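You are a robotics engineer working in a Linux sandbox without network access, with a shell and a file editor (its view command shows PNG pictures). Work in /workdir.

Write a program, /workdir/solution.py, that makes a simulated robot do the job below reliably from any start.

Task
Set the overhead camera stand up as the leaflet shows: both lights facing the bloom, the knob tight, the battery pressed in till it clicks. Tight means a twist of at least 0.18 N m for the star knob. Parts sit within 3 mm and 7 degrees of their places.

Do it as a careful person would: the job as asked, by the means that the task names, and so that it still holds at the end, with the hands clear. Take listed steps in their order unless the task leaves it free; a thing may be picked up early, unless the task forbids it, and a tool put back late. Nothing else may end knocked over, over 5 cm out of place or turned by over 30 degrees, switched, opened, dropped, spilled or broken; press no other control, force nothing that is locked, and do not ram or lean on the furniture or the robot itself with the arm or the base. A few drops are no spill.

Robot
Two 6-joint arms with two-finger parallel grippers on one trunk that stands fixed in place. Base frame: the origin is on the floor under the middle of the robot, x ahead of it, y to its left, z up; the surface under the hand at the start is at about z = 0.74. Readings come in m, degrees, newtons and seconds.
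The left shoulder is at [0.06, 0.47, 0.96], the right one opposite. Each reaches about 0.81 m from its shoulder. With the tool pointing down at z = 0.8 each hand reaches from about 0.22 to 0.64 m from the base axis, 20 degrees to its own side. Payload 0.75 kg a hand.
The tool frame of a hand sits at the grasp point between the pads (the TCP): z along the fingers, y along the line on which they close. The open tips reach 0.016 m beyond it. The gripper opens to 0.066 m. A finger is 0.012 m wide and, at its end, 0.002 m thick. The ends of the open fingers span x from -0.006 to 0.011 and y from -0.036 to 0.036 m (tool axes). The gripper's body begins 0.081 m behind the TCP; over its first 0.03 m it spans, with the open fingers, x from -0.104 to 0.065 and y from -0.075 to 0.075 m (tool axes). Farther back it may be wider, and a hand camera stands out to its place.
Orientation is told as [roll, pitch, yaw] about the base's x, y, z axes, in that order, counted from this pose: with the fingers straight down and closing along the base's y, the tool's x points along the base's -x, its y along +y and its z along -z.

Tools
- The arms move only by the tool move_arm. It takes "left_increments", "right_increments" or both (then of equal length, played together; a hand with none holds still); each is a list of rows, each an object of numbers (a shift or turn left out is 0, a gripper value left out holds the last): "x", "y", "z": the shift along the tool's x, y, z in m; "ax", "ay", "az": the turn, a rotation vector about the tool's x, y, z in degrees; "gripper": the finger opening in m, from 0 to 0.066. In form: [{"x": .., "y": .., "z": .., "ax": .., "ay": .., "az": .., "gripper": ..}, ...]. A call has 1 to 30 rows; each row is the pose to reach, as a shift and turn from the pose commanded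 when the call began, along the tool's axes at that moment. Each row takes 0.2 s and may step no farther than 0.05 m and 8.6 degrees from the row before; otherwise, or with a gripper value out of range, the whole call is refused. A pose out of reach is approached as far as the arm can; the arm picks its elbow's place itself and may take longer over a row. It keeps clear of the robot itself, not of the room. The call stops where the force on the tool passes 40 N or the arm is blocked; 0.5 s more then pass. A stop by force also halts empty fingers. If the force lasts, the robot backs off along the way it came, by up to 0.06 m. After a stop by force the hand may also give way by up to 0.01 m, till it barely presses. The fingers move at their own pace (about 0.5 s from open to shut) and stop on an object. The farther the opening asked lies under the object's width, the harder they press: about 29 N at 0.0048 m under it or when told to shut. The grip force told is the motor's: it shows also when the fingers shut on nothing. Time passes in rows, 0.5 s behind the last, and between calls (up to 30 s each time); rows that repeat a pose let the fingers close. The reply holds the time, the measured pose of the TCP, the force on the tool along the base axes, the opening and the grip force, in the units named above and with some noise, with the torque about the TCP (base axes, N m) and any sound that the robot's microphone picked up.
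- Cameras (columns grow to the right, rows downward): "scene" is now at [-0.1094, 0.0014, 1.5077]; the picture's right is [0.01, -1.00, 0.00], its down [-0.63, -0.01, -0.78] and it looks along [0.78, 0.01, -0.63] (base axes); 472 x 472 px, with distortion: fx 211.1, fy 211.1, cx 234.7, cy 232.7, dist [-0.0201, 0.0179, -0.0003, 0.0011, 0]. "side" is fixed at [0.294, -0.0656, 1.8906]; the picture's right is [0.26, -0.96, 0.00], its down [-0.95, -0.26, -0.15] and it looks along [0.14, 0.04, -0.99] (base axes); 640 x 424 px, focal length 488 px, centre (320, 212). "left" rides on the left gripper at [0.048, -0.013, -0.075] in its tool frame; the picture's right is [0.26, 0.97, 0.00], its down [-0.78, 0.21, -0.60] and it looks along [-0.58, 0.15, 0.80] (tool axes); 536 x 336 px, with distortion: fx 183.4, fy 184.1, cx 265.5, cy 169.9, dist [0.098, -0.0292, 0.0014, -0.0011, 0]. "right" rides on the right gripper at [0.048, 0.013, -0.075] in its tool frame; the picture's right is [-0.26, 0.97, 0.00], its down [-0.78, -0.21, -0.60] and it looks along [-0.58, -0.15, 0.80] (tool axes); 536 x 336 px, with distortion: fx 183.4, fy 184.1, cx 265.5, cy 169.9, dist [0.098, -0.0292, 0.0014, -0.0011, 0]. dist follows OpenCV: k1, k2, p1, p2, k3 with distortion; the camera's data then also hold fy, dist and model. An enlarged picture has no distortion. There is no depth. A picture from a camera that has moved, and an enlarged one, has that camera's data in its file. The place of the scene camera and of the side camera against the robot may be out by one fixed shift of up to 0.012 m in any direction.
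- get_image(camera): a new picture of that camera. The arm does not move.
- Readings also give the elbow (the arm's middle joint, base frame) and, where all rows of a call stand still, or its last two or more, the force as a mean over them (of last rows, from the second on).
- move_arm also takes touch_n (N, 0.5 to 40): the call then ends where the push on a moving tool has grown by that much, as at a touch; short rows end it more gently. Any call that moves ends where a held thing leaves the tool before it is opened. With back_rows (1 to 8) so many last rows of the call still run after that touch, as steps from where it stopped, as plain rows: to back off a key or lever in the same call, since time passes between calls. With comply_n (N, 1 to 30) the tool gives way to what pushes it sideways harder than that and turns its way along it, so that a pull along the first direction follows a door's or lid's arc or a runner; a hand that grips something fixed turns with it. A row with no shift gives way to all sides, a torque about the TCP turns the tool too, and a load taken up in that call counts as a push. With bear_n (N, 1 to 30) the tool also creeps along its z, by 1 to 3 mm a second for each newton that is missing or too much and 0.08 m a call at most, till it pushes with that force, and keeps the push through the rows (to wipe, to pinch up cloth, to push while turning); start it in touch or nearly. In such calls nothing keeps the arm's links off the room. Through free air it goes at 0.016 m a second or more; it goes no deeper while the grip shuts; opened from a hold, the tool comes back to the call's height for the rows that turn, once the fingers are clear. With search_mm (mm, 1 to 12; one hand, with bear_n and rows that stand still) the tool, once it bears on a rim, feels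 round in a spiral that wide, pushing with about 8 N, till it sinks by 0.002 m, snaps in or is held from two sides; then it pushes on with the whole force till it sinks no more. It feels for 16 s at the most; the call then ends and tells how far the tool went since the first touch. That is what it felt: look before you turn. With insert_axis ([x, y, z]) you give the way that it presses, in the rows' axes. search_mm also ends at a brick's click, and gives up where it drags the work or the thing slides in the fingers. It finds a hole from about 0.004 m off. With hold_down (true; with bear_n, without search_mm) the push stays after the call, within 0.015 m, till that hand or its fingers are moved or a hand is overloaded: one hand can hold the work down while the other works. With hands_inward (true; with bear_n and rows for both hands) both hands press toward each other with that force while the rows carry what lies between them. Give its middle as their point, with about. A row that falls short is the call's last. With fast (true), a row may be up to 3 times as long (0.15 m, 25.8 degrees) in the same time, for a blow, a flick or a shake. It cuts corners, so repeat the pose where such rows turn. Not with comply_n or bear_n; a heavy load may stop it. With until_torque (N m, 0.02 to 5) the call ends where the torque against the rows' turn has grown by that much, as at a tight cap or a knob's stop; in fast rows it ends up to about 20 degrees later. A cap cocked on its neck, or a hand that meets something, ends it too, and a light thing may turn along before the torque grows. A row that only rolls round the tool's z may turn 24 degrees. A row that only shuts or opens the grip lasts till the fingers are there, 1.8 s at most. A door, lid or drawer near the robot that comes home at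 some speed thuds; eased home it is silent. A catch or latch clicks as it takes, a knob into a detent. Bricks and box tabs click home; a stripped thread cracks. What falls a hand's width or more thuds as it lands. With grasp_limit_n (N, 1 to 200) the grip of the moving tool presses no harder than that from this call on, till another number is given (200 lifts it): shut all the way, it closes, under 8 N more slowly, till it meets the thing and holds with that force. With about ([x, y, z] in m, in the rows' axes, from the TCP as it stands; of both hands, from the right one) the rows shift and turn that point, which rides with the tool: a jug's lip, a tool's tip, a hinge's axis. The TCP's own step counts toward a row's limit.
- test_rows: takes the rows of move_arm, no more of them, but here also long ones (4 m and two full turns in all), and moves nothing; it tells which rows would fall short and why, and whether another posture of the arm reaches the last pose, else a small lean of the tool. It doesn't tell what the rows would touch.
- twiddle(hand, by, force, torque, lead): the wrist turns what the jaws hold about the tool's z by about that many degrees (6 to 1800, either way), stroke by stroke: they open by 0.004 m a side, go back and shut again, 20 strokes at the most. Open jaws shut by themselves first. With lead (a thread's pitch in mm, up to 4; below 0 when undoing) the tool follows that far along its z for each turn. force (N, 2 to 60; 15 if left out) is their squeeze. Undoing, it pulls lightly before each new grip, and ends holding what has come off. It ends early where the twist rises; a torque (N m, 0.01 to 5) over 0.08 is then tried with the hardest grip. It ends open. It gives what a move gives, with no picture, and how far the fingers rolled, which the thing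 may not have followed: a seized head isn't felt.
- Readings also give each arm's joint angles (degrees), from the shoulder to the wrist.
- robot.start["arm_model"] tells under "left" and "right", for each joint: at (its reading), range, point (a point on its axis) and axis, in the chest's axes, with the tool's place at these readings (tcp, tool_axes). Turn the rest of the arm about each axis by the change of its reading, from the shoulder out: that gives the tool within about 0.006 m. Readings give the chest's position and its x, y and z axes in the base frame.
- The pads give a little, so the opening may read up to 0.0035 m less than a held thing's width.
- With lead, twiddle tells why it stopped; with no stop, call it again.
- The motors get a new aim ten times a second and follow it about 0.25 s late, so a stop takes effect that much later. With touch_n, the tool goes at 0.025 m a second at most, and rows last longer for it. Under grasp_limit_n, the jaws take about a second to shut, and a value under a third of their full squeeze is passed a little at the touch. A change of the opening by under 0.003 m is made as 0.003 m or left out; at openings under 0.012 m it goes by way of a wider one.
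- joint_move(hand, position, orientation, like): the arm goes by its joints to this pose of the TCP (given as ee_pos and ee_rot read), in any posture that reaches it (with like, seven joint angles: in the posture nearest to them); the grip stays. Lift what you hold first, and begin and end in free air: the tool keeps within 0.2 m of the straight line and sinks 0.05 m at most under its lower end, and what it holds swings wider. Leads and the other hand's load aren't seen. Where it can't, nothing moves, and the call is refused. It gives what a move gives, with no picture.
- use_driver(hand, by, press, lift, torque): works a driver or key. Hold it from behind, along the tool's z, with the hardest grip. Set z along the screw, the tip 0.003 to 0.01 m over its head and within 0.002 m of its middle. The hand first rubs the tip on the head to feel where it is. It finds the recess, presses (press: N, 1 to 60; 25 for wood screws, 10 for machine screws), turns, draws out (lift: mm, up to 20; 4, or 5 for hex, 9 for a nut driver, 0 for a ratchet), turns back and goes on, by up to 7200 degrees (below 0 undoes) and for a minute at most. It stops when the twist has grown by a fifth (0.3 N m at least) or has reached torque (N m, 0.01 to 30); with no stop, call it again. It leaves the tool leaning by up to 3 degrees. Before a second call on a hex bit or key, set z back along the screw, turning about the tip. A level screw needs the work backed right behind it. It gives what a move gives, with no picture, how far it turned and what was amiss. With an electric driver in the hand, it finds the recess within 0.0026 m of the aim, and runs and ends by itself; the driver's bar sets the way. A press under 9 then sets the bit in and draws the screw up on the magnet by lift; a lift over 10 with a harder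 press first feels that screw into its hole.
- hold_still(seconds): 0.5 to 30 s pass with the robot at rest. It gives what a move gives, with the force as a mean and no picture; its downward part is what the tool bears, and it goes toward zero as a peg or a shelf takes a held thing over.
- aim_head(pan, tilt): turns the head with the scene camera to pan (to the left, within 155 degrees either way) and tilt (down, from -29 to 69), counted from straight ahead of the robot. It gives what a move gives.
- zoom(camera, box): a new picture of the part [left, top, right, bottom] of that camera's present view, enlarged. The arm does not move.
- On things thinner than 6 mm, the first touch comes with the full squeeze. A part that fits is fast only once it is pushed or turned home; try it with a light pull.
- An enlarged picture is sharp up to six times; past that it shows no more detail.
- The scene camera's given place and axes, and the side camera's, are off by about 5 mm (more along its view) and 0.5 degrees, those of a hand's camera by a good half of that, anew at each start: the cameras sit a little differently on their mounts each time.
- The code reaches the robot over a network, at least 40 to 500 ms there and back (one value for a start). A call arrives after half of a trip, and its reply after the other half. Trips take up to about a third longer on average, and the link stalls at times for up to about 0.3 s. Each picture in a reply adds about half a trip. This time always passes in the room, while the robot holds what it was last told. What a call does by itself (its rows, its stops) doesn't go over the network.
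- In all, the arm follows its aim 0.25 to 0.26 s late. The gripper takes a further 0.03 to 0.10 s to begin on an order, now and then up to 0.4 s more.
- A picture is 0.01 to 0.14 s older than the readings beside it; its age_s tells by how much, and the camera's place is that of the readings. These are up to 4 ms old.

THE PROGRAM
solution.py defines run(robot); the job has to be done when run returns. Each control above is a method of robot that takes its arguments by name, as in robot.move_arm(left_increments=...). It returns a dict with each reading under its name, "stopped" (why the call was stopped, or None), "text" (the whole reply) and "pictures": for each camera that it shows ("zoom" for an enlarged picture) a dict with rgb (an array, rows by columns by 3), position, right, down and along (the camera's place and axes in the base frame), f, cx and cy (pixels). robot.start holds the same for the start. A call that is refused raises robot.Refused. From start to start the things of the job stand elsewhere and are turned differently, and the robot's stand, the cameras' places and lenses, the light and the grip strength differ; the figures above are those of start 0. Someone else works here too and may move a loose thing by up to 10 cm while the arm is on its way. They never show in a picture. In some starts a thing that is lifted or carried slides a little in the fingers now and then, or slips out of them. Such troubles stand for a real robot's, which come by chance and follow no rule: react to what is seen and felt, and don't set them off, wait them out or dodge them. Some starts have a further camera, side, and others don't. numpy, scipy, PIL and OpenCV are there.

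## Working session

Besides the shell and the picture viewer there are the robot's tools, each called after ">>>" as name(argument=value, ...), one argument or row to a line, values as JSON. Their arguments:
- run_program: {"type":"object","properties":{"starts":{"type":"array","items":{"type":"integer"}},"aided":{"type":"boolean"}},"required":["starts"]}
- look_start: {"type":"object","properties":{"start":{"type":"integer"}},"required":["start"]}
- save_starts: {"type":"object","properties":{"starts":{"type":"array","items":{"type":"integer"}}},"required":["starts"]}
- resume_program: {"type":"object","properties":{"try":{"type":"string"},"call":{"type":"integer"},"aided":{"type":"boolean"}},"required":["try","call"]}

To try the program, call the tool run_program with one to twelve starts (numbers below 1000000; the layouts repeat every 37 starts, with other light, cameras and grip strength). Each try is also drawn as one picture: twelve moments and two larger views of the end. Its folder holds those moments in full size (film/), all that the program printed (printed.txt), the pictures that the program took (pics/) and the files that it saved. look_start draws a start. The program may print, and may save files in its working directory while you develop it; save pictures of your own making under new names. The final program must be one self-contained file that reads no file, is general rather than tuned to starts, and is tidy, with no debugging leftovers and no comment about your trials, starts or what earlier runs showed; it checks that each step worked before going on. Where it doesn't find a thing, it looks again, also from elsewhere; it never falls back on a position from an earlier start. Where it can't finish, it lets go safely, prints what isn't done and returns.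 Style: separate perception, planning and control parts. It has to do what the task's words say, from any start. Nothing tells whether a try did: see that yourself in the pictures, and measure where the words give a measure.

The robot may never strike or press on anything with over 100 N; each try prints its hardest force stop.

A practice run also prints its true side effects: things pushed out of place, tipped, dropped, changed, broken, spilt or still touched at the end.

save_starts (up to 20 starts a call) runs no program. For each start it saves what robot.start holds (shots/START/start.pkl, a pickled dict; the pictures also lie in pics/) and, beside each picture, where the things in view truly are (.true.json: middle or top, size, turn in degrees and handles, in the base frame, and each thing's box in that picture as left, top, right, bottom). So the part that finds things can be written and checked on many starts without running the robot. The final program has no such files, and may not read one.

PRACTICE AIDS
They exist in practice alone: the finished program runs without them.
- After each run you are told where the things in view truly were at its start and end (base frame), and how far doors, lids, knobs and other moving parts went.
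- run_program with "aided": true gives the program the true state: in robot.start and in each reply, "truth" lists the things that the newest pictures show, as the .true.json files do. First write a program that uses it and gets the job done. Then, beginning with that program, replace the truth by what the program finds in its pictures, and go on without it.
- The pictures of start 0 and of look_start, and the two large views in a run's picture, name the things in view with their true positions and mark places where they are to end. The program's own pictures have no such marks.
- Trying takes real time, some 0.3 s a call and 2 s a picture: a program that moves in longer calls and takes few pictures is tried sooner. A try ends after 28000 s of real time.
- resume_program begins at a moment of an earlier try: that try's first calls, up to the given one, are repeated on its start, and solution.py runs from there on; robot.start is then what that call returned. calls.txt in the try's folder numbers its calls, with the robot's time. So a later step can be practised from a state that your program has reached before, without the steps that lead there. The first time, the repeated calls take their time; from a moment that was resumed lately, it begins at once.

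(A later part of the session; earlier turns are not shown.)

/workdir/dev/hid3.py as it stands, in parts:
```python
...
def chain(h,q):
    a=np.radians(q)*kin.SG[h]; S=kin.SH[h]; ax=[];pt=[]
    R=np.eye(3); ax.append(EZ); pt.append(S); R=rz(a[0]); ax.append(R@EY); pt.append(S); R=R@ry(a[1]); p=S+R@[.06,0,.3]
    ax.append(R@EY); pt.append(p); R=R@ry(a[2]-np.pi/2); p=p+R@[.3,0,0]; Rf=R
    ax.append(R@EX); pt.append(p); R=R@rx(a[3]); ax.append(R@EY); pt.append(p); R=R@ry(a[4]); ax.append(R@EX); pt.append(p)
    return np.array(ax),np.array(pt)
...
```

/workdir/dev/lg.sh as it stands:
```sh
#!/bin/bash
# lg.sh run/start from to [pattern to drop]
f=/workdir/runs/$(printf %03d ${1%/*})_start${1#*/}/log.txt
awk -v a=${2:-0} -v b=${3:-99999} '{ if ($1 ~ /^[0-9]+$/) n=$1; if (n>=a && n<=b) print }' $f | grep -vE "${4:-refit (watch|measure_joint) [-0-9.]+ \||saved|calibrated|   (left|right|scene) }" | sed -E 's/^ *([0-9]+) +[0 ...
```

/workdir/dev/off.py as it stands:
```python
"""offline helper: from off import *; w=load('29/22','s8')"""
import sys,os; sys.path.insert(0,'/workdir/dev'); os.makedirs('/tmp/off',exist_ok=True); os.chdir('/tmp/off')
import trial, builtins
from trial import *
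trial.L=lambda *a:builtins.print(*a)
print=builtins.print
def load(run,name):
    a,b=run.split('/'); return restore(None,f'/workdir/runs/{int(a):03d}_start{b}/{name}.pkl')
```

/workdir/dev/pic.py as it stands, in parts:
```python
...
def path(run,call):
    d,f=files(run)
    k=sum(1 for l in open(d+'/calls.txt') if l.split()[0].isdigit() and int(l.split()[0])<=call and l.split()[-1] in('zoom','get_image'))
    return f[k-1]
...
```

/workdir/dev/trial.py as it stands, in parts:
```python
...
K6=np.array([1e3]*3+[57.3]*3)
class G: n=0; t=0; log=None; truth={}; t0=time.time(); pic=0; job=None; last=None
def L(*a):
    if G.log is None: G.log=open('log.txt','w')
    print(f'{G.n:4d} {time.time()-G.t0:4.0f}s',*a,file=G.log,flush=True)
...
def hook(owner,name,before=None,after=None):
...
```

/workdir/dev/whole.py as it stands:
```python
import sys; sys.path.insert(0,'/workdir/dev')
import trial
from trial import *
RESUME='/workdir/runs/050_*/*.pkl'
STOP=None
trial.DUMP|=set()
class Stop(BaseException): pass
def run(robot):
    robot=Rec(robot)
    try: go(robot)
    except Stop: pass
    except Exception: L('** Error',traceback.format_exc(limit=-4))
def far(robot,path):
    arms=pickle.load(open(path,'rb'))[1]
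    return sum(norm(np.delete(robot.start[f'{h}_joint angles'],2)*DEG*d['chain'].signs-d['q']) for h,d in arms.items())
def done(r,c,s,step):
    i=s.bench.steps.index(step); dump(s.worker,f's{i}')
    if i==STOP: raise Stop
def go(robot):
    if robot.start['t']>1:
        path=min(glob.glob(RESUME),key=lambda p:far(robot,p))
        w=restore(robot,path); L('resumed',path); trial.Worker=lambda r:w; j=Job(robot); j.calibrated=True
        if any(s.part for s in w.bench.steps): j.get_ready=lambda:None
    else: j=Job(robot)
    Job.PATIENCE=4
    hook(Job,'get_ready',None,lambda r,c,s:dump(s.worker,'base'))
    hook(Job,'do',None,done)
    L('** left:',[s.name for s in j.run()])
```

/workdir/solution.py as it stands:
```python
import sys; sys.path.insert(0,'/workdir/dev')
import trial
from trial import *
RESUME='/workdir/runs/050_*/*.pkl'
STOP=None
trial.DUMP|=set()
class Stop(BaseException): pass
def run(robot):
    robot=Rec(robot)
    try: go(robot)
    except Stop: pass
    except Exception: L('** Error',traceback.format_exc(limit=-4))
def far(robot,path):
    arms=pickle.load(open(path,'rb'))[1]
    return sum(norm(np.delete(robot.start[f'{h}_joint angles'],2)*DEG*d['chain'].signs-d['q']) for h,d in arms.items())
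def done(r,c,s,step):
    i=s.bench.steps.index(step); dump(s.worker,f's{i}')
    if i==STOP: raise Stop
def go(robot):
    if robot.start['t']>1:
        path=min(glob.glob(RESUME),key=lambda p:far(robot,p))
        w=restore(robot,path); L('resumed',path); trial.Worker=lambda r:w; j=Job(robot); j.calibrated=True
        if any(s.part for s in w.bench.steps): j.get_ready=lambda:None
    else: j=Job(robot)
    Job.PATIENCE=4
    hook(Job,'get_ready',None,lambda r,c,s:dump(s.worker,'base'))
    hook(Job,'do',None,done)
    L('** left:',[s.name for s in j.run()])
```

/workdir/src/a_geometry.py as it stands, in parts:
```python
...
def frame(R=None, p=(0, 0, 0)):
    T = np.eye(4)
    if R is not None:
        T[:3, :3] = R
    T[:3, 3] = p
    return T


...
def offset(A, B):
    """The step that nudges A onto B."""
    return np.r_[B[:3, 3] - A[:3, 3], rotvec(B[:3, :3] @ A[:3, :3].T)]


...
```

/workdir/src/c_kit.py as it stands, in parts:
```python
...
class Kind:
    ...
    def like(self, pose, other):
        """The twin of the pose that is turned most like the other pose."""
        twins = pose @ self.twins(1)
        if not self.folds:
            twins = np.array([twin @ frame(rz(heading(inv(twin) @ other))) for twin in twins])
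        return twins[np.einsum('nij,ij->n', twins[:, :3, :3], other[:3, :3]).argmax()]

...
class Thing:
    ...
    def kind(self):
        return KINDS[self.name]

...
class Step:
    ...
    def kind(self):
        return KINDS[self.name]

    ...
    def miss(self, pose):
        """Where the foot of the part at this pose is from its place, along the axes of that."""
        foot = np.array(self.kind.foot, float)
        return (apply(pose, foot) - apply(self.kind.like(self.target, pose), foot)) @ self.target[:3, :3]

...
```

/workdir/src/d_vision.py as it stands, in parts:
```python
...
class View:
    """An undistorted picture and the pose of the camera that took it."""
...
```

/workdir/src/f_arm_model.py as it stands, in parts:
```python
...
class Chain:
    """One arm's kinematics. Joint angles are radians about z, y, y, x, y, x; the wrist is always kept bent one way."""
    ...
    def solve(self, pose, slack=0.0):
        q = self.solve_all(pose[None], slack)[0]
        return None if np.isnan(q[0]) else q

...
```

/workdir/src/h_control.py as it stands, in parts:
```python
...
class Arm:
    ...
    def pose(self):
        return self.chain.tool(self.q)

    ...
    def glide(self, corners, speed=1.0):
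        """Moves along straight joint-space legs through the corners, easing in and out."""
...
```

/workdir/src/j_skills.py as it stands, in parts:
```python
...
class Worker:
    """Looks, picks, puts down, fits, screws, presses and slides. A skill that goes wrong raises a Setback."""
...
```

```bash
cd /workdir; W=170 dev/lg.sh 50/237 253 400 'refit (watch|measure_joint) [-0-9.]+ \||saved|rock' | head -24; echo; W=170 dev/lg.sh 50/237 960 990 'saved|rock|thread' | head -12; echo; W=170 dev/lg.sh 50/235 548 600 'saved|rock|thread' | head -12; echo; W=170 dev/lg.sh 50/236 335 395 'saved|rock|thread' | head -14
```

```text
253 joint plinth [-0.5 -0.0 0.7] [-0.2 -0.8 0.] entry 6 gap 0.0 [err [3.0 -0.1 2.] tilt 1/0]
253 == step bloom
263 find boom 1.41 s0.94 moved [8.7 0.3 -2.4] 0.9s [err [2.4 1.2 -0.7] tilt 0/0]
263 find bloom 1.41 s0.82 moved [7.1 -0.7 0.9] 0.7s [err [2.1 0.9 1.1] tilt 3/0]
263 plan bloom left cost 3.3 last True w44 tip [0.0 -1.6 30.2] tilts 18>14 open 58,58 to [346.0 0.9 759.] st 2 chk 2 0.0s
269 hold bloom gap 43.6/44 [-0.3 0.1 -0.6 0.1 0.1 -0.]
272 refit measure_load 1.15 | bloom s0.93 n122 d[1.9 0.7 -0.9 1.1 -4.9 -0.1] [err [2.7 1.3 3.] tilt 3/0]
272 plan bloom held left cost 3.1 last True w44 tip [0.9 -2.6 31.3] tilts 17>19 open 0,58 to [346.0 0.9 759.] st 2 chk 2 0.0s
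285 joint bloom [0.1 -3.3 34.6] [-2.9 1.2 -0.] entry 13 gap 43.6 [err [3.3 1.2 2.5] tilt 3/3]
294 joint bloom [-0.4 1.2 17.3] [1.0 -0.6 0.] entry 13 gap 43.6 [err [3.3 1.7 2.1] tilt 2/1]
298 thread 3 miss 0.7 z 1.5
303 joint bloom [1.2 0.8 13.1] [1.2 -2.8 -0.] entry 13 gap 42.9 [err [3.5 1.9 0.8] tilt 4/4]
314 joint bloom [1.1 -0.7 19.2] [-2.1 -0.3 -0.] entry 13 gap 42.9 [err [2.5 0.9 1.9] tilt 2/3]
322 thread 7 miss 0.2 z 1.4
327 joint bloom [4.6 0.5 14.6] [-0.4 -8.5 -0.] entry 13 gap 42.9 [err [2.8 1.0 2.] tilt 9/8]
329 ** Setback: the left hand cannot reach its goal.
341 plan bloom held left cost 3.4 last True w43 tip [0.6 -4.1 27.6] tilts 21>22 open 0,57 to [645.9 275.8 741.] st 209 chk 2 0.4s
344 refit measure_load 1.00 | bloom s0.93 n100 d[-1.2 1.1 2.2 0.1 -0.8 1.2] [err [1.0 2.3 3.3] tilt 52/50]
364 survey front 0.226 wall -0.64 base [367.6 33.3] -36 [] 1s 340MB
364 == step bloom
371 find bloom 1.30 s0.83 moved [1.7 -1.9 1.4] 0.7s [err [1.7 1.1 1.1] tilt 54/53]
371 plan bloom left cost 3.3 last True w44 tip [0.0 -3.0 30.8] tilts 24>30 open 58,58 to [343.8 1.6 756.9] st 2 chk 2 0.0s
378 hold bloom gap 42.9/44 [1.1 0.1 -0.0 0.0 -0.1 0.1]
381 refit measure_load 0.95 | bloom s0.90 n96 d[2.1 -0.2 -0.6 1.1 2.0 1.8] [err [-0.8 2.6 2.7] tilt 50/53]

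965 find microphone 1.07 s0.71 moved [-1.1 0.2 -0.2] 0.6s [err [-0.9 -0.4 0.7] tilt 91/91]
965 plan microphone NONE 1642 31.3s
965 plan microphone NONE 1642 30.2s
965 ** blockers of microphone []
965 ** shove microphone right tilt 5 [5.0 8.6 28.5] [-19.8 -19.8 0.] 0.1s
968 refit watch 1.30 | microphone s0.72 n136 d[0.1 0.3 -0.7 -0.6 1.5 0.] [err [-0.8 -0.1 0.] tilt 89/91]
970 refit watch 1.05 | microphone s0.67 n92 d[0.1 0.2 0.2 -0.3 0.7 -0.3] [err [-0.7 0.0 0.3] tilt 88/91]
983 find microphone 1.08 s0.71 moved [3.0 4.1 -0.2] 1.1s [err [-1.4 0.3 0.1] tilt 93/91]
983 plan microphone right cost 5.9 last True w21 tip [0.0 1.2 41.1] tilts 42>53 open 35,35 to [373.7 42.1 901.8] st 2 chk 837 3.9s
986 refit watch 1.05 | microphone s0.78 n146 d[0.6 0.5 -1.7 -0.8 3.0 0.5] [err [-0.8 0.8 -0.2] tilt 90/91]
988 refit watch 1.10 | microphone s0.77 n142 d[-0.4 0.0 0.0 -0.3 1.1 0.6] [err [-1.2 0.8 -0.2] tilt 88/91]
990 hold microphone gap 19.1/21 [0.5 0.6 -0.5 -0.3 0.2 0.4]

552 find knob 1.02 s0.74 moved [0.8 -0.4 -1.7] 0.8s [err [0.7 3.9 -0.3] tilt 178/180]
552 plan knob left cost 14.0 last False w30 tip [-2.1 0.0 21.1] tilts 43>52 open 44,38 to [555.0 583.5 755.1] st 578 chk 135 2.7s
555 refit watch 0.77 REGAIN | knob s0.57 n180 d[-3.3 1.9 -0.3 -0.1 -0.4 -0.8] [err [-2.6 5.8 0.8] tilt 178/180]
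557 refit watch 0.72 REGAIN | knob s0.58 n175 d[-0.1 0.5 -0.1 -0.4 0.0 -0.1] [err [-2.7 6.3 0.6] tilt 178/180]
565 ** Setback: the fingers did not close on the knob as they should.
581 survey front 0.306 wall -0.79 base [390.0 -6.5] -2 [] knob1.1 1s 319MB
581 == step knob
588 find knob 0.78 s0.66 moved [2.1 0.3 -3.4] 0.7s [err [0.9 2.8 -0.7] tilt 178/180]
588 plan knob left cost 15.3 last False w24 tip [0.0 3.2 4.9] tilts 44>45 open 38,38 to [480.0 496.5 755.1] st 578 chk 297 5.2s
590 refit watch 1.04 | knob s0.77 n165 d[0.3 1.2 -1.7 3.3 -0.7 -0.5] [err [1.2 3.9 -0.7] tilt 177/180]
592 refit watch 0.95 | knob s0.70 n155 d[0.1 -0.2 -0.3 -0.7 0.6 -0.] [err [1.3 3.7 -0.9] tilt 177/180]
594 hold knob gap 20.5/24 [-0.9 -0.7 -0.4 -0.3 0.2 0.1]

341 find microphone 0.67 s0.67 moved [-8.0 10.0 -0.4] 0.7s [err [-6.5 -1.6 -0.4] tilt 92/91]
341 find light 1.14 s0.87 moved [0.8 -0.8 -0.5] 1.0s [err [-6.2 -1.8 -0.5] tilt 90/90]
341 plan light right cost 4.9 last True w46 tip [-1.1 0.0 78.9] tilts 45>45 open 60,60 to [289.5 -35.0 750.9] st 2 chk 5 0.0s
343 refit watch 1.29 | light s0.91 n356 d[-0.2 0.3 -0.3 0.1 -0.1 -0.1] [err [-6.4 -1.5 -0.3] tilt 90/90]
345 refit watch 1.26 | light s0.92 n357 d[0.4 -0.2 -0.3 -0.1 -0.0 0.] [err [-6.0 -1.7 -0.6] tilt 90/90]
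357 ** Setback: the fingers did not close on the light as they should.
373 survey front 0.298 wall -0.79 base [388.6 -3.1] -5 [] boom1.4 colu0.6 came1.2 2s 314MB
373 == step light
382 find camera 0.81 s0.86 moved [-1.3 -0.3 -3.1] 0.7s [err [-6.1 -2.7 0.1] tilt 44/44]
382 find light 1.12 s0.87 moved [-0.3 -0.1 0.1] 0.9s [err [-6.3 -1.7 -0.5] tilt 90/90]
382 plan light right cost 9.4 last False w46 tip [-1.5 0.0 66.] tilts 0>0 open 60,60 to [578.5 -289.3 766.] st 486 chk 63 0.6s
384 refit watch 1.24 | light s0.95 n321 d[0.1 0.3 0.2 -0.0 -0.0 -0.] [err [-6.1 -1.4 0.1] tilt 90/90]
386 refit watch 1.24 | light s0.94 n315 d[-0.1 -0.2 0.0 0.2 -0.1 -0.] [err [-6.2 -1.7 0.2] tilt 90/90]
388 hold light gap 44.9/46 [-0.4 0.3 0.2 -0.1 -0.1 -0.1]
```

```bash
cd /workdir; cat > dev/ins.sh <<'EOF'
#!/bin/bash
W=150 dev/lg.sh $1 $2 $3 'refit|saved|rock|find|hold|plan [a-z]+ (left|right)' | sed 's/entry [0-9]* gap.*//; s/cost.*tilts/tilts/' | awk '/thread/{t=t" t"$3"/"$5"/"$7;next} /joint/{ if(t!="") print t" -> "$0; t=""; next} {print}' | cut -c1-140
EOF
chmod +x dev/ins.sh; dev/ins.sh 50/230 440 712; dev/ins.sh 50/231 700 860
```

```text
447 plan light right tilts 30>60 open 60,60 to [450.1 -67.8 753.3] st 2 chk 15 0.1s
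456 plan light held right tilts 30>60 open 0,59 to [450.1 -67.8 753.3] st 2 chk 2 0.0s
 t5/0.7/0.3 -> 478 joint light [-0.8 -2.8 14.6] [0.3 0.1 0.1] 
 t3/0.8/0.5 -> 493 joint light [-1.1 -2.9 14.6] [0.9 0.3 0.1] 
 t4/1.2/0.7 -> 508 joint light [-0.4 -2.5 14.8] [0.8 -1.0 0.3] 
 t6/1.7/0.9 t6/1.1/0.8 -> 532 joint light [-0.2 -2.7 14.7] [1.2 -0.9 0.4] 
 t2/1.4/0.7 t3/1.5/0.8 t3/0.6/0.7 -> 553 joint light [-1.0 -2.1 14.8] [1.0 -0.7 0.2] 
 t4/0.4/1.1 -> 570 joint light [0.2 -2.1 14.9] [1.0 -0.9 0.1] 
 t3/0.7/-3.4 -> 586 joint light [-0.4 0.3 0.9] [0.3 -4.2 0.4] 
593 == step light
601 plan light right tilts 8>8 open 60,60 to [313.0 -195.0 748.] st 578 chk 24 0.3s
611 plan light held right tilts 8>7 open 0,59 to [313.0 -195.0 748.] st 578 chk 14 0.3s
625 plan light right tilts 37>52 open 60,60 to [258.2 -55.5 751.3] st 2 chk 3 0.0s
635 plan light held right tilts 37>52 open 0,59 to [258.2 -55.5 751.3] st 2 chk 2 0.0s
 t2/1.0/0.1 -> 658 joint light [1.0 2.3 14.4] [0.5 0.1 0.3] 
 t3/0.8/-0.2 -> 673 joint light [-0.8 1.9 14.4] [0.6 0.2 0.] 
 t3/0.2/0.2 -> 689 joint light [-0.2 1.7 14.4] [1.0 0.1 -0.4] 
 t3/0.6/-0.5 -> 704 joint light [0.1 -0.4 2.1] [0.0 -1.2 -0.2] 
711 == step column
706 plan knob left tilts 1>1 open 44,44 to [379.6 90.3 912.3] st 2 chk 6 0.0s
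715 plan knob held left tilts 1>2 open 0,44 to [379.6 90.3 912.3] st 2 chk 2 0.0s
 t7/0.4/1.8 -> 740 joint knob [2.3 -0.3 14.2] [-0.5 -0.7 0.3] 
 t7/0.4/1.8 -> 758 joint knob [1.8 -0.1 14.2] [-0.4 -0.5 0.1] 
 t7/0.5/1.4 -> 778 joint knob [1.5 0.1 14.1] [0.0 -0.1 0.1] 
 t1/0.8/1.7 -> 790 joint knob [2.0 -0.2 14.1] [0.2 0.2 0.] 
 t3/0.8/1.6 -> 804 joint knob [1.3 -0.3 13.9] [0.6 0.1 0.5] 
 t4/0.6/1.7 -> 821 joint knob [2.0 -0.0 14.2] [-0.1 0.0 0.4] 
 t2/1.2/1.6 -> 834 joint knob [-0.2 1.0 7.4] [0.9 1.0 0.2] 
```

```bash
cd /workdir; awk '($1>=735 && $1<=738)||($1>=753 && $1<=756)||($1>=773 && $1<=776)||($1>=786 && $1<=788)||($1>=800 && $1<=802)' runs/050_start231/moves.txt | cut -c1-110 | cut -d' ' -f1,5,7-; W=230 dev/lg.sh 50/231 725 806 'saved|thread|watch' | sed 's/\[err.*//; s/refit measure_joint//' | head -36; echo; awk '($1>=473 && $1<=476)||($1>=488 && $1<=491)||($1>=503 && $1<=506)||($1>=565 && $1<=568)' runs/050_start230/moves.txt | cut -c1-110 | cut -d' ' -f1,5,7-
```

```text
735 4 [0.384, 0.09, 0.9606] [1.2, -0.9, -1.4] [0.16, 0.11, 0.03] 0.0304 32.6
736 6 [0.3843, 0.0894, 0.9572] [-2.1, 3.8, 4.6] [0.08, 0.1, 0.02] 0.0304 32.8
737 28 [0.3855, 0.0893, 0.957] [3.2, -5.2, 18.4] [0.21, 0.25, 0.06] 0.0304 32.8
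753 4 [0.3837, 0.091, 0.9659] [-1.7, 2.0, -1.6] [-0.14, -0.17, 0.0] 0.0304 33.0
754 6 [0.3844, 0.09, 0.9571] [-2.7, 2.7, 5.8] [-0.01, 0.04, 0.01] 0.0304 33.4
755 28 [0.3841, 0.0917, 0.9571] [4.3, -4.6, 16.9] [0.16, 0.25, 0.01] 0.0304 33.4
773 4 [0.3834, 0.0905, 0.9631] [0.3, -0.9, -0.3] [-0.1, -0.13, -0.02] 0.0304 32.8
774 6 [0.3844, 0.0902, 0.9572] [1.2, -0.9, 7.9] [0.17, 0.19, 0.03] 0.0304 33.4
775 28 [0.3828, 0.0919, 0.9571] [-1.5, 4.1, 11.5] [-0.18, -0.09, 0.0] 0.0304 32.7
786 6 [0.3845, 0.0894, 0.957] [-1.4, 0.5, 6.9] [0.09, 0.16, 0.03] 0.0304 33.0
787 28 [0.382, 0.0922, 0.957] [2.5, -1.4, 16.3] [-0.05, 0.05, -0.02] 0.0304 32.8
800 6 [0.384, 0.0885, 0.9571] [-3.2, 3.5, 5.1] [-0.02, 0.0, 0.02] 0.0304 32.6
801 28 [0.3816, 0.0919, 0.957] [0.5, -0.5, 14.6] [-0.14, -0.04, 0.01] 0.0304 33.3
727 rock boom [-0.1 -0.5 -0.2 0.1 -0.0 0.] 0.0s
727  0.61 | knob s0.76 n341 d[0.0 -0.1 0.1 0.0 0.0 0.1] | boom s0.89 n701 d[0.0 0.2 -0.1 -0.1 -0.0 0.] 
727 joint knob [1.3 0.2 20.6] [-0.5 0.1 0.3] entry 13 gap 30.4 
740 rock boom [0.6 -0.1 -0.0 -0.1 0.4 0.] 0.0s
740  0.63 | knob s0.75 n336 d[-0.0 0.2 -0.3 0.4 -0.0 0.2] | boom s0.91 n693 d[0.1 0.1 0.1 -0.0 0.1 0.] 
740 joint knob [2.3 -0.3 14.2] [-0.5 -0.7 0.3] entry 13 gap 30.4 
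746 rock boom [-0.9 0.3 0.1 -0.2 -0.3 -0.2] 0.0s
746  0.60 | knob s0.76 n337 d[-0.0 -0.1 0.2 0.2 0.1 0.] | boom s0.89 n703 d[0.0 0.2 -0.1 -0.0 -0.0 -0.] 
746 joint knob [2.3 0.9 18.8] [0.2 0.3 0.1] entry 13 gap 30.4 
758 rock boom [0.3 0.7 0.1 -0.4 0.1 0.2] 0.0s
758  0.61 | knob s0.75 n333 d[0.0 0.1 -0.2 -0.0 -0.0 0.1] | boom s0.90 n692 d[0.1 0.2 0.0 -0.0 -0.0 0.] 
758 joint knob [1.8 -0.1 14.2] [-0.4 -0.5 0.1] entry 13 gap 30.4 
766 rock boom [-0.6 -1.4 -0.3 0.6 -0.2 -0.2] 0.2s
766  0.62 | knob s0.72 n396 d[0.0 0.0 -0.3 -0.7 -0.2 -0.1] | boom s0.88 n776 d[0.0 0.2 -0.0 0.2 -0.0 0.] 
766 joint knob [2.3 1.0 19.4] [-1.7 -0.2 0.2] entry 13 gap 30.4 
778 rock boom [-0.8 1.1 -0.1 -0.6 -0.2 -0.1] 0.0s
778  0.62 | knob s0.72 n389 d[-0.0 0.1 -0.0 0.1 0.1 -0.1] | boom s0.88 n769 d[0.1 0.2 -0.0 0.0 0.1 0.1] 
778 joint knob [1.5 0.1 14.1] [0.0 -0.1 0.1] entry 13 gap 30.4 
784 rock boom [0.7 -1.4 -0.2 0.5 0.3 -0.] 0.0s
784  0.57 | knob s0.72 n387 d[0.0 -0.1 0.2 0.0 0.1 -0.] | boom s0.87 n781 d[0.0 0.2 -0.1 0.2 0.0 0.] 
784 joint knob [0.7 0.5 19.5] [-0.9 -0.4 0.] entry 13 gap 30.4 
790 rock boom [-1.8 1.8 0.2 -0.9 -0.7 -0.1] 0.1s
790  0.61 | knob s0.72 n388 d[-0.0 0.1 -0.3 0.1 0.0 -0.] | boom s0.88 n780 d[0.1 0.1 0.1 -0.1 0.0 0.1] 
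790 joint knob [2.0 -0.2 14.1] [0.2 0.2 0.] entry 13 gap 30.4 
796 rock boom [1.9 -2.4 -0.4 1.0 0.7 -0.] 0.1s
796  0.56 | knob s0.73 n386 d[0.0 -0.1 0.1 -0.3 -0.1 -0.1] | boom s0.90 n784 d[-0.0 -0.1 -0.0 0.1 -0.0 0.] 
796 joint knob [-1.4 1.5 19.5] [-1.6 -1.1 -0.1] entry 13 gap 30.4 
804 rock boom [-1.9 1.2 0.3 -0.6 -0.7 -0.3] 0.2s
804  0.62 | knob s0.73 n387 d[0.1 0.1 0.0 0.4 -0.1 -0.] | boom s0.87 n769 d[0.4 1.1 0.2 -0.3 0.1 0.2] 
804 joint knob [1.3 -0.3 13.9] [0.6 0.1 0.5] entry 13 gap 30.4 

473 4 [0.4375, -0.061, 0.8459] [-1.3, -1.4, 0.1] [-0.05, -0.03, -0.17] 0.0449 33.0
474 6 [0.4365, -0.0614, 0.8392] [-0.8, -3.8, 5.0] [0.12, 0.15, 0.07] 0.0449 32.4
475 28 [0.4364, -0.0619, 0.8389] [-0.7, -2.7, 13.1] [0.12, -0.26, 0.09] 0.0449 32.8
488 4 [0.4363, -0.06, 0.846] [-1.3, -1.2, -0.7] [-0.11, -0.14, -0.09] 0.0449 32.7
489 6 [0.4362, -0.0613, 0.839] [-3.9, -6.4, 6.0] [0.04, 0.23, 0.08] 0.0449 32.6
490 28 [0.4368, -0.0627, 0.8387] [0.1, -1.0, 12.0] [0.13, -0.09, 0.1] 0.0449 33.0
503 4 [0.4371, -0.0601, 0.8461] [-2.1, -4.6, -0.5] [-0.08, -0.1, -0.04] 0.0449 33.1
504 6 [0.436, -0.0606, 0.8388] [-2.9, -5.9, 5.9] [0.1, 0.16, 0.1] 0.0449 32.9
505 28 [0.435, -0.063, 0.8383] [-0.4, 0.5, 11.5] [0.07, -0.28, 0.01] 0.0449 32.9
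565 4 [0.4359, -0.0608, 0.8439] [-0.9, -1.2, -0.5] [-0.08, -0.1, -0.03] 0.0449 32.9
566 6 [0.4355, -0.0618, 0.839] [-3.8, -6.2, 5.5] [0.12, 0.18, 0.09] 0.0449 33.0
567 28 [0.4346, -0.0633, 0.8384] [0.4, -1.2, 11.1] [0.16, -0.05, 0.17] 0.0449 32.9
```

```bash
cd /workdir; awk '($1>=741 && $1<=755)' runs/050_start231/moves.txt | cut -c1-110 | cut -d' ' -f1,4,5,7-9; sed -n 45,125p src/f_arm_model.py
```

```text
741 left 2 [0.3856, 0.0897, 0.9573]
742 left 2 [0.3854, 0.09, 0.9622]
743 left 2 [0.3851, 0.0909, 0.9617]
747 left 2 [0.3844, 0.0909, 0.9632]
748 left 4 [0.3834, 0.0906, 0.9637]
749 left 4 [0.3855, 0.0907, 0.9641]
750 left 4 [0.3848, 0.0902, 0.9641]
751 left 4 [0.3849, 0.0892, 0.9658]
752 left 4 [0.3835, 0.0911, 0.9658]
753 left 4 [0.3837, 0.091, 0.9659]
754 left 6 [0.3844, 0.09, 0.9571]
755 left 28 [0.3841, 0.0917, 0.9571]
    LOW = np.array([-165, -95, 22, -168, 14, -168]) * DEG
    HIGH = np.array([165, 66, 145, 168, 120, 168]) * DEG

    def __init__(self, start, hand):
        model, chest = start['arm_model'][hand], np.array(start['chest position'])
        self.shoulder = chest + model['point'][1]
        self.stops = np.delete(model['range'], 2, 0).T * DEG + [[DEG], [-DEG]]
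        self.signs = np.array([-1, 1, 1, -1, 1, -1]) if model['axis'][0][2] < 0 else np.ones(6)
        tool = frame(Rotation.from_matrix(np.array(model['tool_axes']).T).as_matrix(), chest + model['tcp'])
        self.told_mount = inv(tool) @ View.of(start['pictures'][hand]).pose
        self.adjust(np.zeros(17))

    def adjust(self, errors):
        """Takes on six joint offsets, a nudge of the camera on its mount, and a shift and tilt of the whole arm."""
        self.offsets = errors[:6].copy()
        self.mount = self.told_mount @ nudged(np.eye(4), errors[6:12])
        self.stand = frame(rot([*errors[15:17], 0]), self.shoulder + errors[12:15]) @ frame(p=-self.shoulder)

    def links(self, q):
        """The elbow, the wrist, the forearm's axes and the tool's pose at the given angles."""
        upper = rz(q[0]) @ ry(q[1])
        elbow = self.shoulder + upper @ self.UPPER
        fore = upper @ ry(q[2] - np.pi / 2) @ rx(q[3])
        wrist = elbow + self.LOWER * fore[:, 0]
        hand = fore @ ry(q[4]) @ rx(q[5])
        return elbow, wrist, fore, frame(hand @ self.TOOL_AXES, wrist + self.HAND * hand[:, 0])

    def told(self, q):
        """The tool's pose as the robot reckons it."""
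        return self.links(q)[3]

    def tool(self, q):
        """The tool's true pose."""
        return self.stand @ self.links(q + self.offsets)[3]

    def camera(self, q):
        return self.tool(q) @ self.mount

    def jacobian(self, q):
        elbow, wrist, fore, tool = self.links(q)
        side = rz(q[0])[:, 1]
        axes = np.array([EZ, side, side, fore[:, 0], fore[:, 1], tool[:3, 2]])
        points = np.array([self.shoulder, self.shoulder, elbow, wrist, wrist, wrist])
        return np.vstack([np.cross(axes, tool[:3, 3] - points).T, axes.T])

    def solve_all(self, poses, slack=0.0):
        """The joint readings that truly put the tool at each of the poses; NaN where there are none."""
        poses = inv(self.stand) @ poses
        x, y, z = (poses[:, :3, 3] - self.HAND * poses[:, :3, 2] - self.shoulder).T
        upper, distance = norm(self.UPPER), np.sqrt(x * x + y * y + z * z)
        bend = (upper ** 2 + self.LOWER ** 2 - distance ** 2) / (2 * upper * self.LOWER)
        lift = (upper ** 2 + distance ** 2 - self.LOWER ** 2) / (2 * upper * distance)
        crook = np.arctan2(self.UPPER[0], self.UPPER[2])
        waist = np.arctan2(y, x)
        shoulder = np.arctan2(np.hypot(x, y), z) - np.arccos(np.clip(lift, -1, 1)) - crook
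        elbow = np.pi - np.arccos(np.clip(bend, -1, 1)) + crook
        slope = shoulder + elbow - np.pi / 2
        ahead = np.stack([np.cos(waist) * np.cos(slope), np.sin(waist) * np.cos(slope), -np.sin(slope)], 1)
        side = np.stack([-np.sin(waist), np.cos(waist), 0 * waist], 1)
        W = np.stack([ahead, side, np.cross(ahead, side)], 1) @ poses[:, :3, :3] @ self.TOOL_AXES.T
        q = np.stack([waist, shoulder, elbow, np.arctan2(W[:, 1, 0], -W[:, 2, 0]), np.arccos(np.clip(W[:, 0, 0], -1, 1)),
                      np.arctan2(W[:, 0, 1], W[:, 0, 2])], 1) - self.offsets
        q[(bend <= -1) | ~self.allows(q, slack)] = np.nan
        return q

    def solve(self, pose, slack=0.0):
        q = self.solve_all(pose[None], slack)[0]
        return None if np.isnan(q[0]) else q

    def allows(self, q, slack=0.0):
        """Whether the joints are in their ranges, and the bracket on the gripper stays off the forearm."""
        bent = q[..., 4] + 42 * DEG * ramp(-np.cos(q[..., 5]), 0.3, 0.9) > 142 * DEG + slack
        low, high = np.clip([self.LOW - slack, self.HIGH + slack], *self.stops)
        return (q > low).all(-1) & (q < high).all(-1) & ~bent

    def strain(self, q):
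        """A cost that grows as joints near their limits, and is endless where there are no angles."""
        slack = np.minimum(q - self.LOW, self.HIGH - q)
        cost = (ramp(slack, np.array([10, 10, 28, 20, 20, 20]) * DEG, 0) ** 2).sum(-1) + 0.1 * (q[..., [3, 5]] ** 2).sum(-1) / 4
        return np.where(np.isnan(cost), np.inf, cost)
```

```bash
cd /workdir; sed -n 125,145p src/f_arm_model.py; cat >> dev/trial.py <<'EOF'
VERB=False
def _v(tag):
    def f(r,c,s,*a,**k):
        if VERB and s.load and getattr(G,'step',None):
            st=G.step; L('      ',tag,'foot',st.miss(s.load.pose)*1e3,'tcp',s.pose[:3,3]*1e3,'rot',offset(st.kind.like(st.target,s.load.pose),s.load.pose)[3:]/DEG,'q',(s.q/DEG*10).round(1))
    return f
hook(Arm,'_move',None,_v('move')); hook(Arm,'locate',None,lambda r,c,s,*a:sys._getframe(2).f_code.co_name=='_zoom' and _v('zoom')(r,c,s))
hook(Job,'do',lambda s,step:setattr(G,'step',step),None)
EOF
sed -i "s#^RESUME=.*#RESUME='/workdir/runs/047_*/s1.pkl'; trial.VERB=True#; s/^STOP=.*/STOP=2/" dev/whole.py; cp dev/whole.py solution.py
```

```text
    def bodies(self, q, gap):
        """The hand and the forearm as (shape, pose) pairs."""
        elbow, _, fore, tool = self.links(q + self.offsets)
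        return [(hand_with(gap), self.stand @ tool), (FOREARM, self.stand @ frame(fore, elbow))]

    def upper_arm(self, q):
        return UPPER_ARM, frame(rz(q[0]) @ ry(q[1]), self.shoulder)

    def sharpened(self, q, told):
        """Joint angles that agree with the noisy joint readings and with the much steadier reading of the tool."""
        weights = 1 / np.repeat([0.1 * MM, 0.06 * DEG], 3) ** 2
        for _ in range(2):
            J = self.jacobian(q)
            q = q + np.linalg.solve(J.T * weights @ J + np.eye(6) / (0.15 * DEG) ** 2,
                                    J.T * weights @ offset(self.told(q), told))
        return q


class Calibration:
    """Finds the errors of both arms and of the scene camera from sightings of the slabs, which lie flat on the table."""
```

>>> resume_program(
  try="047_start228",
  call=350,
  aided=true,
)

```text
start 228: the program ran to its end; ended at 937 s after 174 calls; force stops 0; side effects: none; picture: runs/051_start228/film.png
truly, at the start (base frame, m): camera stand base middle [0.554, 0.052, 0.762], turned 102.0 degrees; turntable plinth middle [0.364, 0.359, 0.768], turned -85.0 degrees; sample bloom middle [0.356, 0.444, 0.769], turned -85.0 degrees; mini panel light middle [0.609, -0.381, 0.748], turned 174.0 degrees; mini panel light middle [0.335, -0.164, 0.766], turned 110.0 degrees; square column middle [0.54, 0.41, 0.845], turned -85.0 degrees; boom arm middle [0.374, 0.573, 0.768], turned 119.0 degrees; counterweight middle [0.632, 0.344, 0.757], turned -91.0 degrees; cube camera middle [0.306, -0.29, 0.763], turned 16.0 degrees; microphone middle [0.43, -0.376, 0.75], turned 82.0 degrees; star knob middle [0.493, 0.344, 0.771], turned 64.0 degrees; camera battery middle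 [0.304, -0.356, 0.747], turned 125.0 degrees; camera gear board middle [0.467, -0.225, 0.753], turned -88.0 degrees; stand parts board middle [0.457, 0.443, 0.764], turned -85.0 degrees
truly, at the end (base frame, m): camera stand base middle [0.364, -0.013, 0.762], turned -3.0 degrees; turntable plinth middle [0.362, -0.052, 0.76], turned 94.0 degrees; sample bloom middle [0.362, -0.052, 0.781], turned -17.0 degrees; mini panel light middle [0.457, -0.057, 0.799], turned 177.0 degrees; mini panel light middle [0.451, -0.48, 0.748], turned 180.0 degrees; square column middle [0.54, 0.41, 0.845], turned -85.0 degrees; boom arm middle [0.374, 0.573, 0.768], turned 119.0 degrees; counterweight middle [0.632, 0.344, 0.757], turned -91.0 degrees; cube camera middle [0.306, -0.29, 0.763], turned 16.0 degrees; microphone middle [0.43, -0.376, 0.75], turned 82.0 degrees; star knob middle [0.493, 0.344, 0.771], turned 64.0 degrees; camera battery middle [0.304, -0.356, 0.747], turned 125.0 degrees; camera gear board middle [0.468, -0.229, 0.753], turned -89.0 degrees; stand parts board middle [0.457, 0.443, 0.764], turned -85.0 degrees; camera stand leaflet middle [0.821, -0.192, 0.873], turned -96.0 degrees
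```

```bash
cd /workdir; W=170 dev/lg.sh 51/228 0 9999 'saved|watch' | awk '/joint light/{n++} n>=2 && n<=5' | sed 's/\[err.*//; s/refit measure_joint//' | head -50
```

```text
410 joint light [0.4 -1.2 18.7] [-0.1 0.3 0.2] entry 14 gap 45.0 
411 move foot [-1.3 -2.1 21.5] tcp [443.8 -53.8 844.4] rot [-0.1 -0.0 0.5] q [623.7 425.3 886.7 -780.7 542.1 -606.7]
412 move foot [0.0 -0.6 14.3] tcp [442.8 -54.8 837.2] rot [-0.5 0.3 0.3] q [624.3 433.3 886.0 -780.5 542.6 -602.9]
412 thread 2 miss 0.6 z 0.3
413 move foot [-0.4 -0.5 13.6] tcp [442.4 -55.9 836.5] rot [0.4 -0.4 -0.1] q [625.1 434.1 891.1 -791.2 544.9 -581.6]
414 zoom foot [-0.8 -2.5 14.] tcp [442.7 -54.0 836.8] rot [0.5 -0.5 -0.1] q [626.0 436.4 886.5 -791.2 546.4 -582.5]
416  0.41 | light s0.84 n408 d[0.0 -0.0 0.1 -0.0 -0.1 -0.] | base s0.85 n498 d[0.2 0.1 -0.1 0.0 0.0 0.] 
416 joint light [-0.7 -2.4 14.2] [0.5 -0.6 -0.2] entry 14 gap 45.0 
417 move foot [-0.4 -1.7 14.9] tcp [442.6 -54.8 837.6] rot [0.6 -0.5 -0.2] q [625.4 433.9 888.7 -789.5 545.1 -582.6]
418 move foot [0.7 0.4 15.8] tcp [441.8 -56.6 838.6] rot [0.4 -0.1 -0.4] q [625.0 429.8 891.8 -783.5 544.9 -588.1]
419 move foot [1.3 0.4 17.1] tcp [441.7 -56.0 840.] rot [-0.1 0.3 -0.3] q [625.0 428.3 888.7 -775.4 545.0 -601.3]
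420 zoom foot [0.8 -1.5 17.4] tcp [442.1 -54.1 840.2] rot [-0.0 0.1 -0.2] q [625.8 430.8 884.1 -775.7 546.4 -602.]
422  0.37 | light s0.85 n403 d[0.0 0.0 0.1 0.0 -0.1 0.] | base s0.84 n513 d[-0.0 0.1 -0.2 0.0 0.0 -0.] 
422 joint light [0.7 -1.5 17.7] [0.0 0.0 -0.2] entry 14 gap 45.0 
423 move foot [0.9 0.5 18.9] tcp [442.0 -56.0 841.5] rot [-0.1 0.2 -0.] q [624.5 425.9 889.9 -776.0 543.7 -604.2]
424 move foot [-0.5 -1.8 20.6] tcp [442.9 -53.8 843.] rot [-0.3 -0.3 0.7] q [624.6 426.2 889.3 -784.9 541.4 -603.5]
425 move foot [-0.8 -1.8 20.9] tcp [443.1 -53.6 843.3] rot [-0.5 -0.4 1.] q [624.5 426.0 889.7 -786.8 541.0 -605.3]
426 move foot [-0.4 -0.3 14.6] tcp [442.7 -54.5 837.] rot [-1.0 -0.3 1.] q [624.7 433.3 889.8 -789.9 541.3 -602.1]
426 thread 3 miss 0.3 z 0.6
427 move foot [0.9 -0.1 14.2] tcp [441.2 -56.1 836.5] rot [0.4 -0.4 -0.1] q [626.1 432.6 893.3 -790.2 544.9 -581.1]
428 zoom foot [0.5 -1.9 14.4] tcp [441.6 -54.3 836.7] rot [0.5 -0.6 -0.1] q [626.8 434.9 889.0 -790.2 546.0 -581.8]
430  0.39 | light s0.84 n400 d[0.5 0.1 0.1 0.1 -1.4 0.] | base s0.83 n508 d[0.3 0.2 0.0 -0.0 -0.0 -0.1] 
430 joint light [-0.9 -2.2 14.5] [0.6 -2.0 0.] entry 14 gap 45.0 
431 move foot [0.2 -0.4 14.3] tcp [440.7 -56.0 836.7] rot [0.7 -1.7 -0.1] q [626.7 432.2 893.0 -787.8 545.5 -581.3]
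432 move foot [2.3 2.2 15.9] tcp [439.0 -58.3 838.4] rot [0.5 -1.3 -0.4] q [626.9 426.0 898.0 -779.8 545.8 -586.9]
433 move foot [3.0 1.1 18.7] tcp [440.2 -56.8 841.5] rot [0.1 0.2 -0.1] q [623.6 420.7 890.2 -756.9 538.5 -617.8]
436 zoom foot [1.0 -3.1 23.3] tcp [441.9 -53.4 846.] rot [0.8 -0.1 -0.2] q [623.5 420.0 882.2 -754.9 538.9 -620.]
438  0.42 | light s0.83 n465 d[-0.1 -0.0 0.2 -0.0 0.1 0.1] | base s0.80 n523 d[-0.1 0.1 -0.3 -0.0 0.0 -0.1] 
```

```bash
cd /workdir; ls shots | tr '\n' ' '; python3 - <<'EOF'
import sys; sys.path.insert(0,'/workdir/dev')
from off import *
np.set_printoptions(precision=2)
for p in sorted(glob.glob('/workdir/shots/*/start.pkl'))[:14]:
    s=pickle.load(open(p,'rb'))
    for h in HANDS:
        m=s['arm_model'][h]; c=Chain(s,h)
        ee=frame(Rotation.from_euler('xyz',s[f'{h}_ee_rot'],degrees=True).as_matrix()@DOWNWARD,s[f'{h}_ee_pos'])
        tool=frame(Rotation.from_matrix(np.array(m['tool_axes']).T).as_matrix(),np.array(s['chest position'])+m['tcp'])
        cam=View.of(s['pictures'][h]).pose
        print(p.split('/')[-2],h,'model-ee',offset(ee,tool)*K6,'mount(model)',c.told_mount[:3,3]*1e3,'mount(ee)',(inv(ee)@cam)[:3,3]*1e3)
print(m['tcp'],m['tool_axes'],s['right_ee_pos'],s['right_ee_rot'],s['pictures']['right']['position'],s['chest position'],s['chest axes'])
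EOF
```

```text
0 1 10 1000 1001 1002 1003 11 12 13 14 15 16 17 18 19 2 20 21 22 23 24 25 26 27 28 29 3 30 31 32 33 34 35 36 37 38 39 4 40 41 42 43 44 45 46 5 50001 50002 6 7 700001 700002 8 9 0 left model-ee [ 0.1   0.   -0.1  -0.05  0.03 -0.05] mount(model) [ 48.44 -13.6  -74.  ] mount(ee) [ 48.32 -13.5  -73.93]
0 right model-ee [-0.1  -0.3  -0.2  -0.02  0.02 -0.04] mount(model) [ 47.58  13.02 -74.88] mount(ee) [ 47.64  12.78 -74.69]
1 left model-ee [-0.1  -0.2   0.    0.01 -0.02 -0.02] mount(model) [ 49.25 -12.5  -73.79] mount(ee) [ 49.37 -12.69 -73.78]
1 right model-ee [ 0.1  -0.1   0.   -0.    0.01 -0.02] mount(model) [ 48.52  12.11 -74.76] mount(ee) [ 48.4   12.03 -74.77]
10 left model-ee [ 0.1   0.1   0.1   0.04 -0.   -0.03] mount(model) [ 47.4  -12.33 -73.99] mount(ee) [ 47.32 -12.25 -74.08]
10 right model-ee [-0.    0.    0.2  -0.03  0.01  0.03] mount(model) [ 48.43  13.45 -74.57] mount(ee) [ 48.43  13.46 -74.78]
1000 left model-ee [ 0.1   0.2   0.1   0.03 -0.01  0.04] mount(model) [ 49.28 -12.   -73.7 ] mount(ee) [ 49.18 -11.87 -73.79]
1000 right model-ee [ 0.    0.2   0.1   0.03 -0.01 -0.03] mount(model) [ 48.52  11.75 -74.79] mount(ee) [ 48.53  11.93 -74.89]
1001 left model-ee [ 0.2   0.    0.2  -0.05  0.04  0.01] mount(model) [ 47.95 -12.05 -73.86] mount(ee) [ 47.69 -12.   -74.1 ]
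1001 right model-ee [ 0.1   0.2   0.2   0.04 -0.02 -0.04] mount(model) [ 49.08  12.92 -74.91] mount(ee) [ 49.   13.1 -75.1]
1002 left model-ee [ 0.   -0.2   0.1  -0.01  0.02 -0.03] mount(model) [ 47.89 -13.7  -73.71] mount(ee) [ 47.87 -13.86 -73.83]
1002 right model-ee [-0.2   0.   -0.1  -0.03 -0.02 -0.  ] mount(model) [ 47.41  13.35 -74.86] mount(ee) [ 47.63  13.4  -74.73]
1003 left model-ee [ 0.1   0.   -0.1  -0.01  0.03 -0.05] mount(model) [ 48.18 -11.65 -73.9 ] mount(ee) [ 48.04 -11.6  -73.83]
1003 right model-ee [-0.1  -0.2   0.2   0.   -0.01 -0.05] mount(model) [ 49.02  12.89 -74.6 ] mount(ee) [ 49.13  12.73 -74.79]
11 left model-ee [-0.1  -0.1  -0.1  -0.03 -0.02 -0.  ] mount(model) [ 48.46 -12.05 -74.21] mount(ee) [ 48.6  -12.11 -74.09]
11 right model-ee [-0.2  -0.1  -0.1   0.04  0.05 -0.07] mount(model) [ 48.81  12.47 -74.74] mount(ee) [ 48.94  12.37 -74.69]
12 left model-ee [-0.3   0.1   0.1  -0.   -0.03 -0.01] mount(model) [ 47.8  -13.83 -73.97] mount(ee) [ 48.14 -13.71 -74.04]
12 right model-ee [-0.3  -0.    0.    0.05  0.03 -0.01] mount(model) [ 47.38  12.81 -74.77] mount(ee) [ 47.63  12.75 -74.81]
13 left model-ee [ 0.   -0.4   0.1   0.01 -0.05  0.01] mount(model) [ 47.87 -11.49 -73.85] mount(ee) [ 47.92 -11.91 -73.91]
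13 right model-ee [ 0.    0.   -0.1  -0.02  0.02  0.03] mount(model) [ 48.55  12.93 -74.89] mount(ee) [ 48.52  12.94 -74.81]
14 left model-ee [ 0.3  -0.1  -0.4  -0.02 -0.01 -0.06] mount(model) [ 49.12 -13.27 -73.95] mount(ee) [ 48.84 -13.3  -73.54]
14 right model-ee [ 0.1   0.   -0.4  -0.04 -0.01 -0.04] mount(model) [ 47.62  12.12 -74.95] mount(ee) [ 47.52  12.21 -74.54]
15 left model-ee [ 0.1  -0.1   0.2  -0.01  0.02  0.04] mount(model) [ 47.29 -13.52 -73.46] mount(ee) [ 47.16 -13.64 -73.68]
15 right model-ee [ 0.1  -0.2   0.2  -0.04 -0.   -0.04] mount(model) [ 47.7   13.52 -74.83] mount(ee) [ 47.6   13.4  -75.01]
16 left model-ee [-0.2   0.2  -0.1  -0.   -0.04 -0.05] mount(model) [ 48.34 -11.66 -73.81] mount(ee) [ 48.6  -11.41 -73.67]
16 right model-ee [-0.1   0.    0.    0.02  0.01 -0.03] mount(model) [ 49.02  12.3  -74.88] mount(ee) [ 49.1   12.3  -74.89]
17 left model-ee [-0.1   0.3   0.1  -0.    0.01 -0.  ] mount(model) [ 47.63 -13.83 -73.91] mount(ee) [ 47.72 -13.53 -74.01]
17 right model-ee [-0.1   0.3   0.    0.02  0.    0.03] mount(model) [ 47.43  12.7  -74.67] mount(ee) [ 47.53  12.96 -74.68]
[0.3933, -0.2574, 0.0708] [[-1.0, -0.0022, 0.0088], [-0.0023, 1.0, -0.0067], [-0.0087, -0.0067, -0.9999]] [0.3933, -0.2574, 1.0307] [-0.4, 0.5, 0.1] [ 0.35 -0.24  1.11] [-0.0001, 0.0003, 0.9599] [[1.0, 0.0, 0.0], [0.0, 1.0, 0.0], [0.0, 0.0, 1.0]]
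```

```bash
cd /workdir; cat > solution.py <<'EOF'
import sys; sys.path.insert(0,'/workdir/dev')
import trial
from trial import *
from trial import _print as P
np.set_printoptions(precision=2,suppress=True,linewidth=200)
def run(robot):
    w=Worker(robot)
    for h in HANDS:
        a=w.arms[h]; s=robot.start; M=a.chain.told_mount; s_=1 if h=='left' else -1
        for R in (np.eye(3),rz(1.5),rz(-1.5),rz(2.6*s_),ry(-0.9),rx(0.9*s_),rx(-0.9*s_),ry(-0.9)@rz(1.5)):
            q=a.chain.solve(frame(R@DOWNWARD,[0.42,0.4*s_,1.08]),5*DEG)
            if q is None: P('none'); continue
            a.glide([q]); r=robot.hold_still(seconds=3)
            ee=frame(Rotation.from_euler('xyz',r[f'{h}_ee_rot'],degrees=True).as_matrix()@DOWNWARD,r[f'{h}_ee_pos'])
            z=robot.zoom(camera=h,box=[100,100,300,225]); cam=View.of(z['pictures']['zoom']).pose
            d=offset(ee@M,cam)
            P(h,'base',d*K6,'tool',np.r_[d[:3]@ee[:3,:3],d[3:]@ee[:3,:3]]*K6,'R',ee[:3,:3].ravel().round(3).tolist())
        a.glide([a.rest])
    P(list(z.keys()), list(z['pictures']['zoom'].keys()))
EOF
```

```text
(no output)
```

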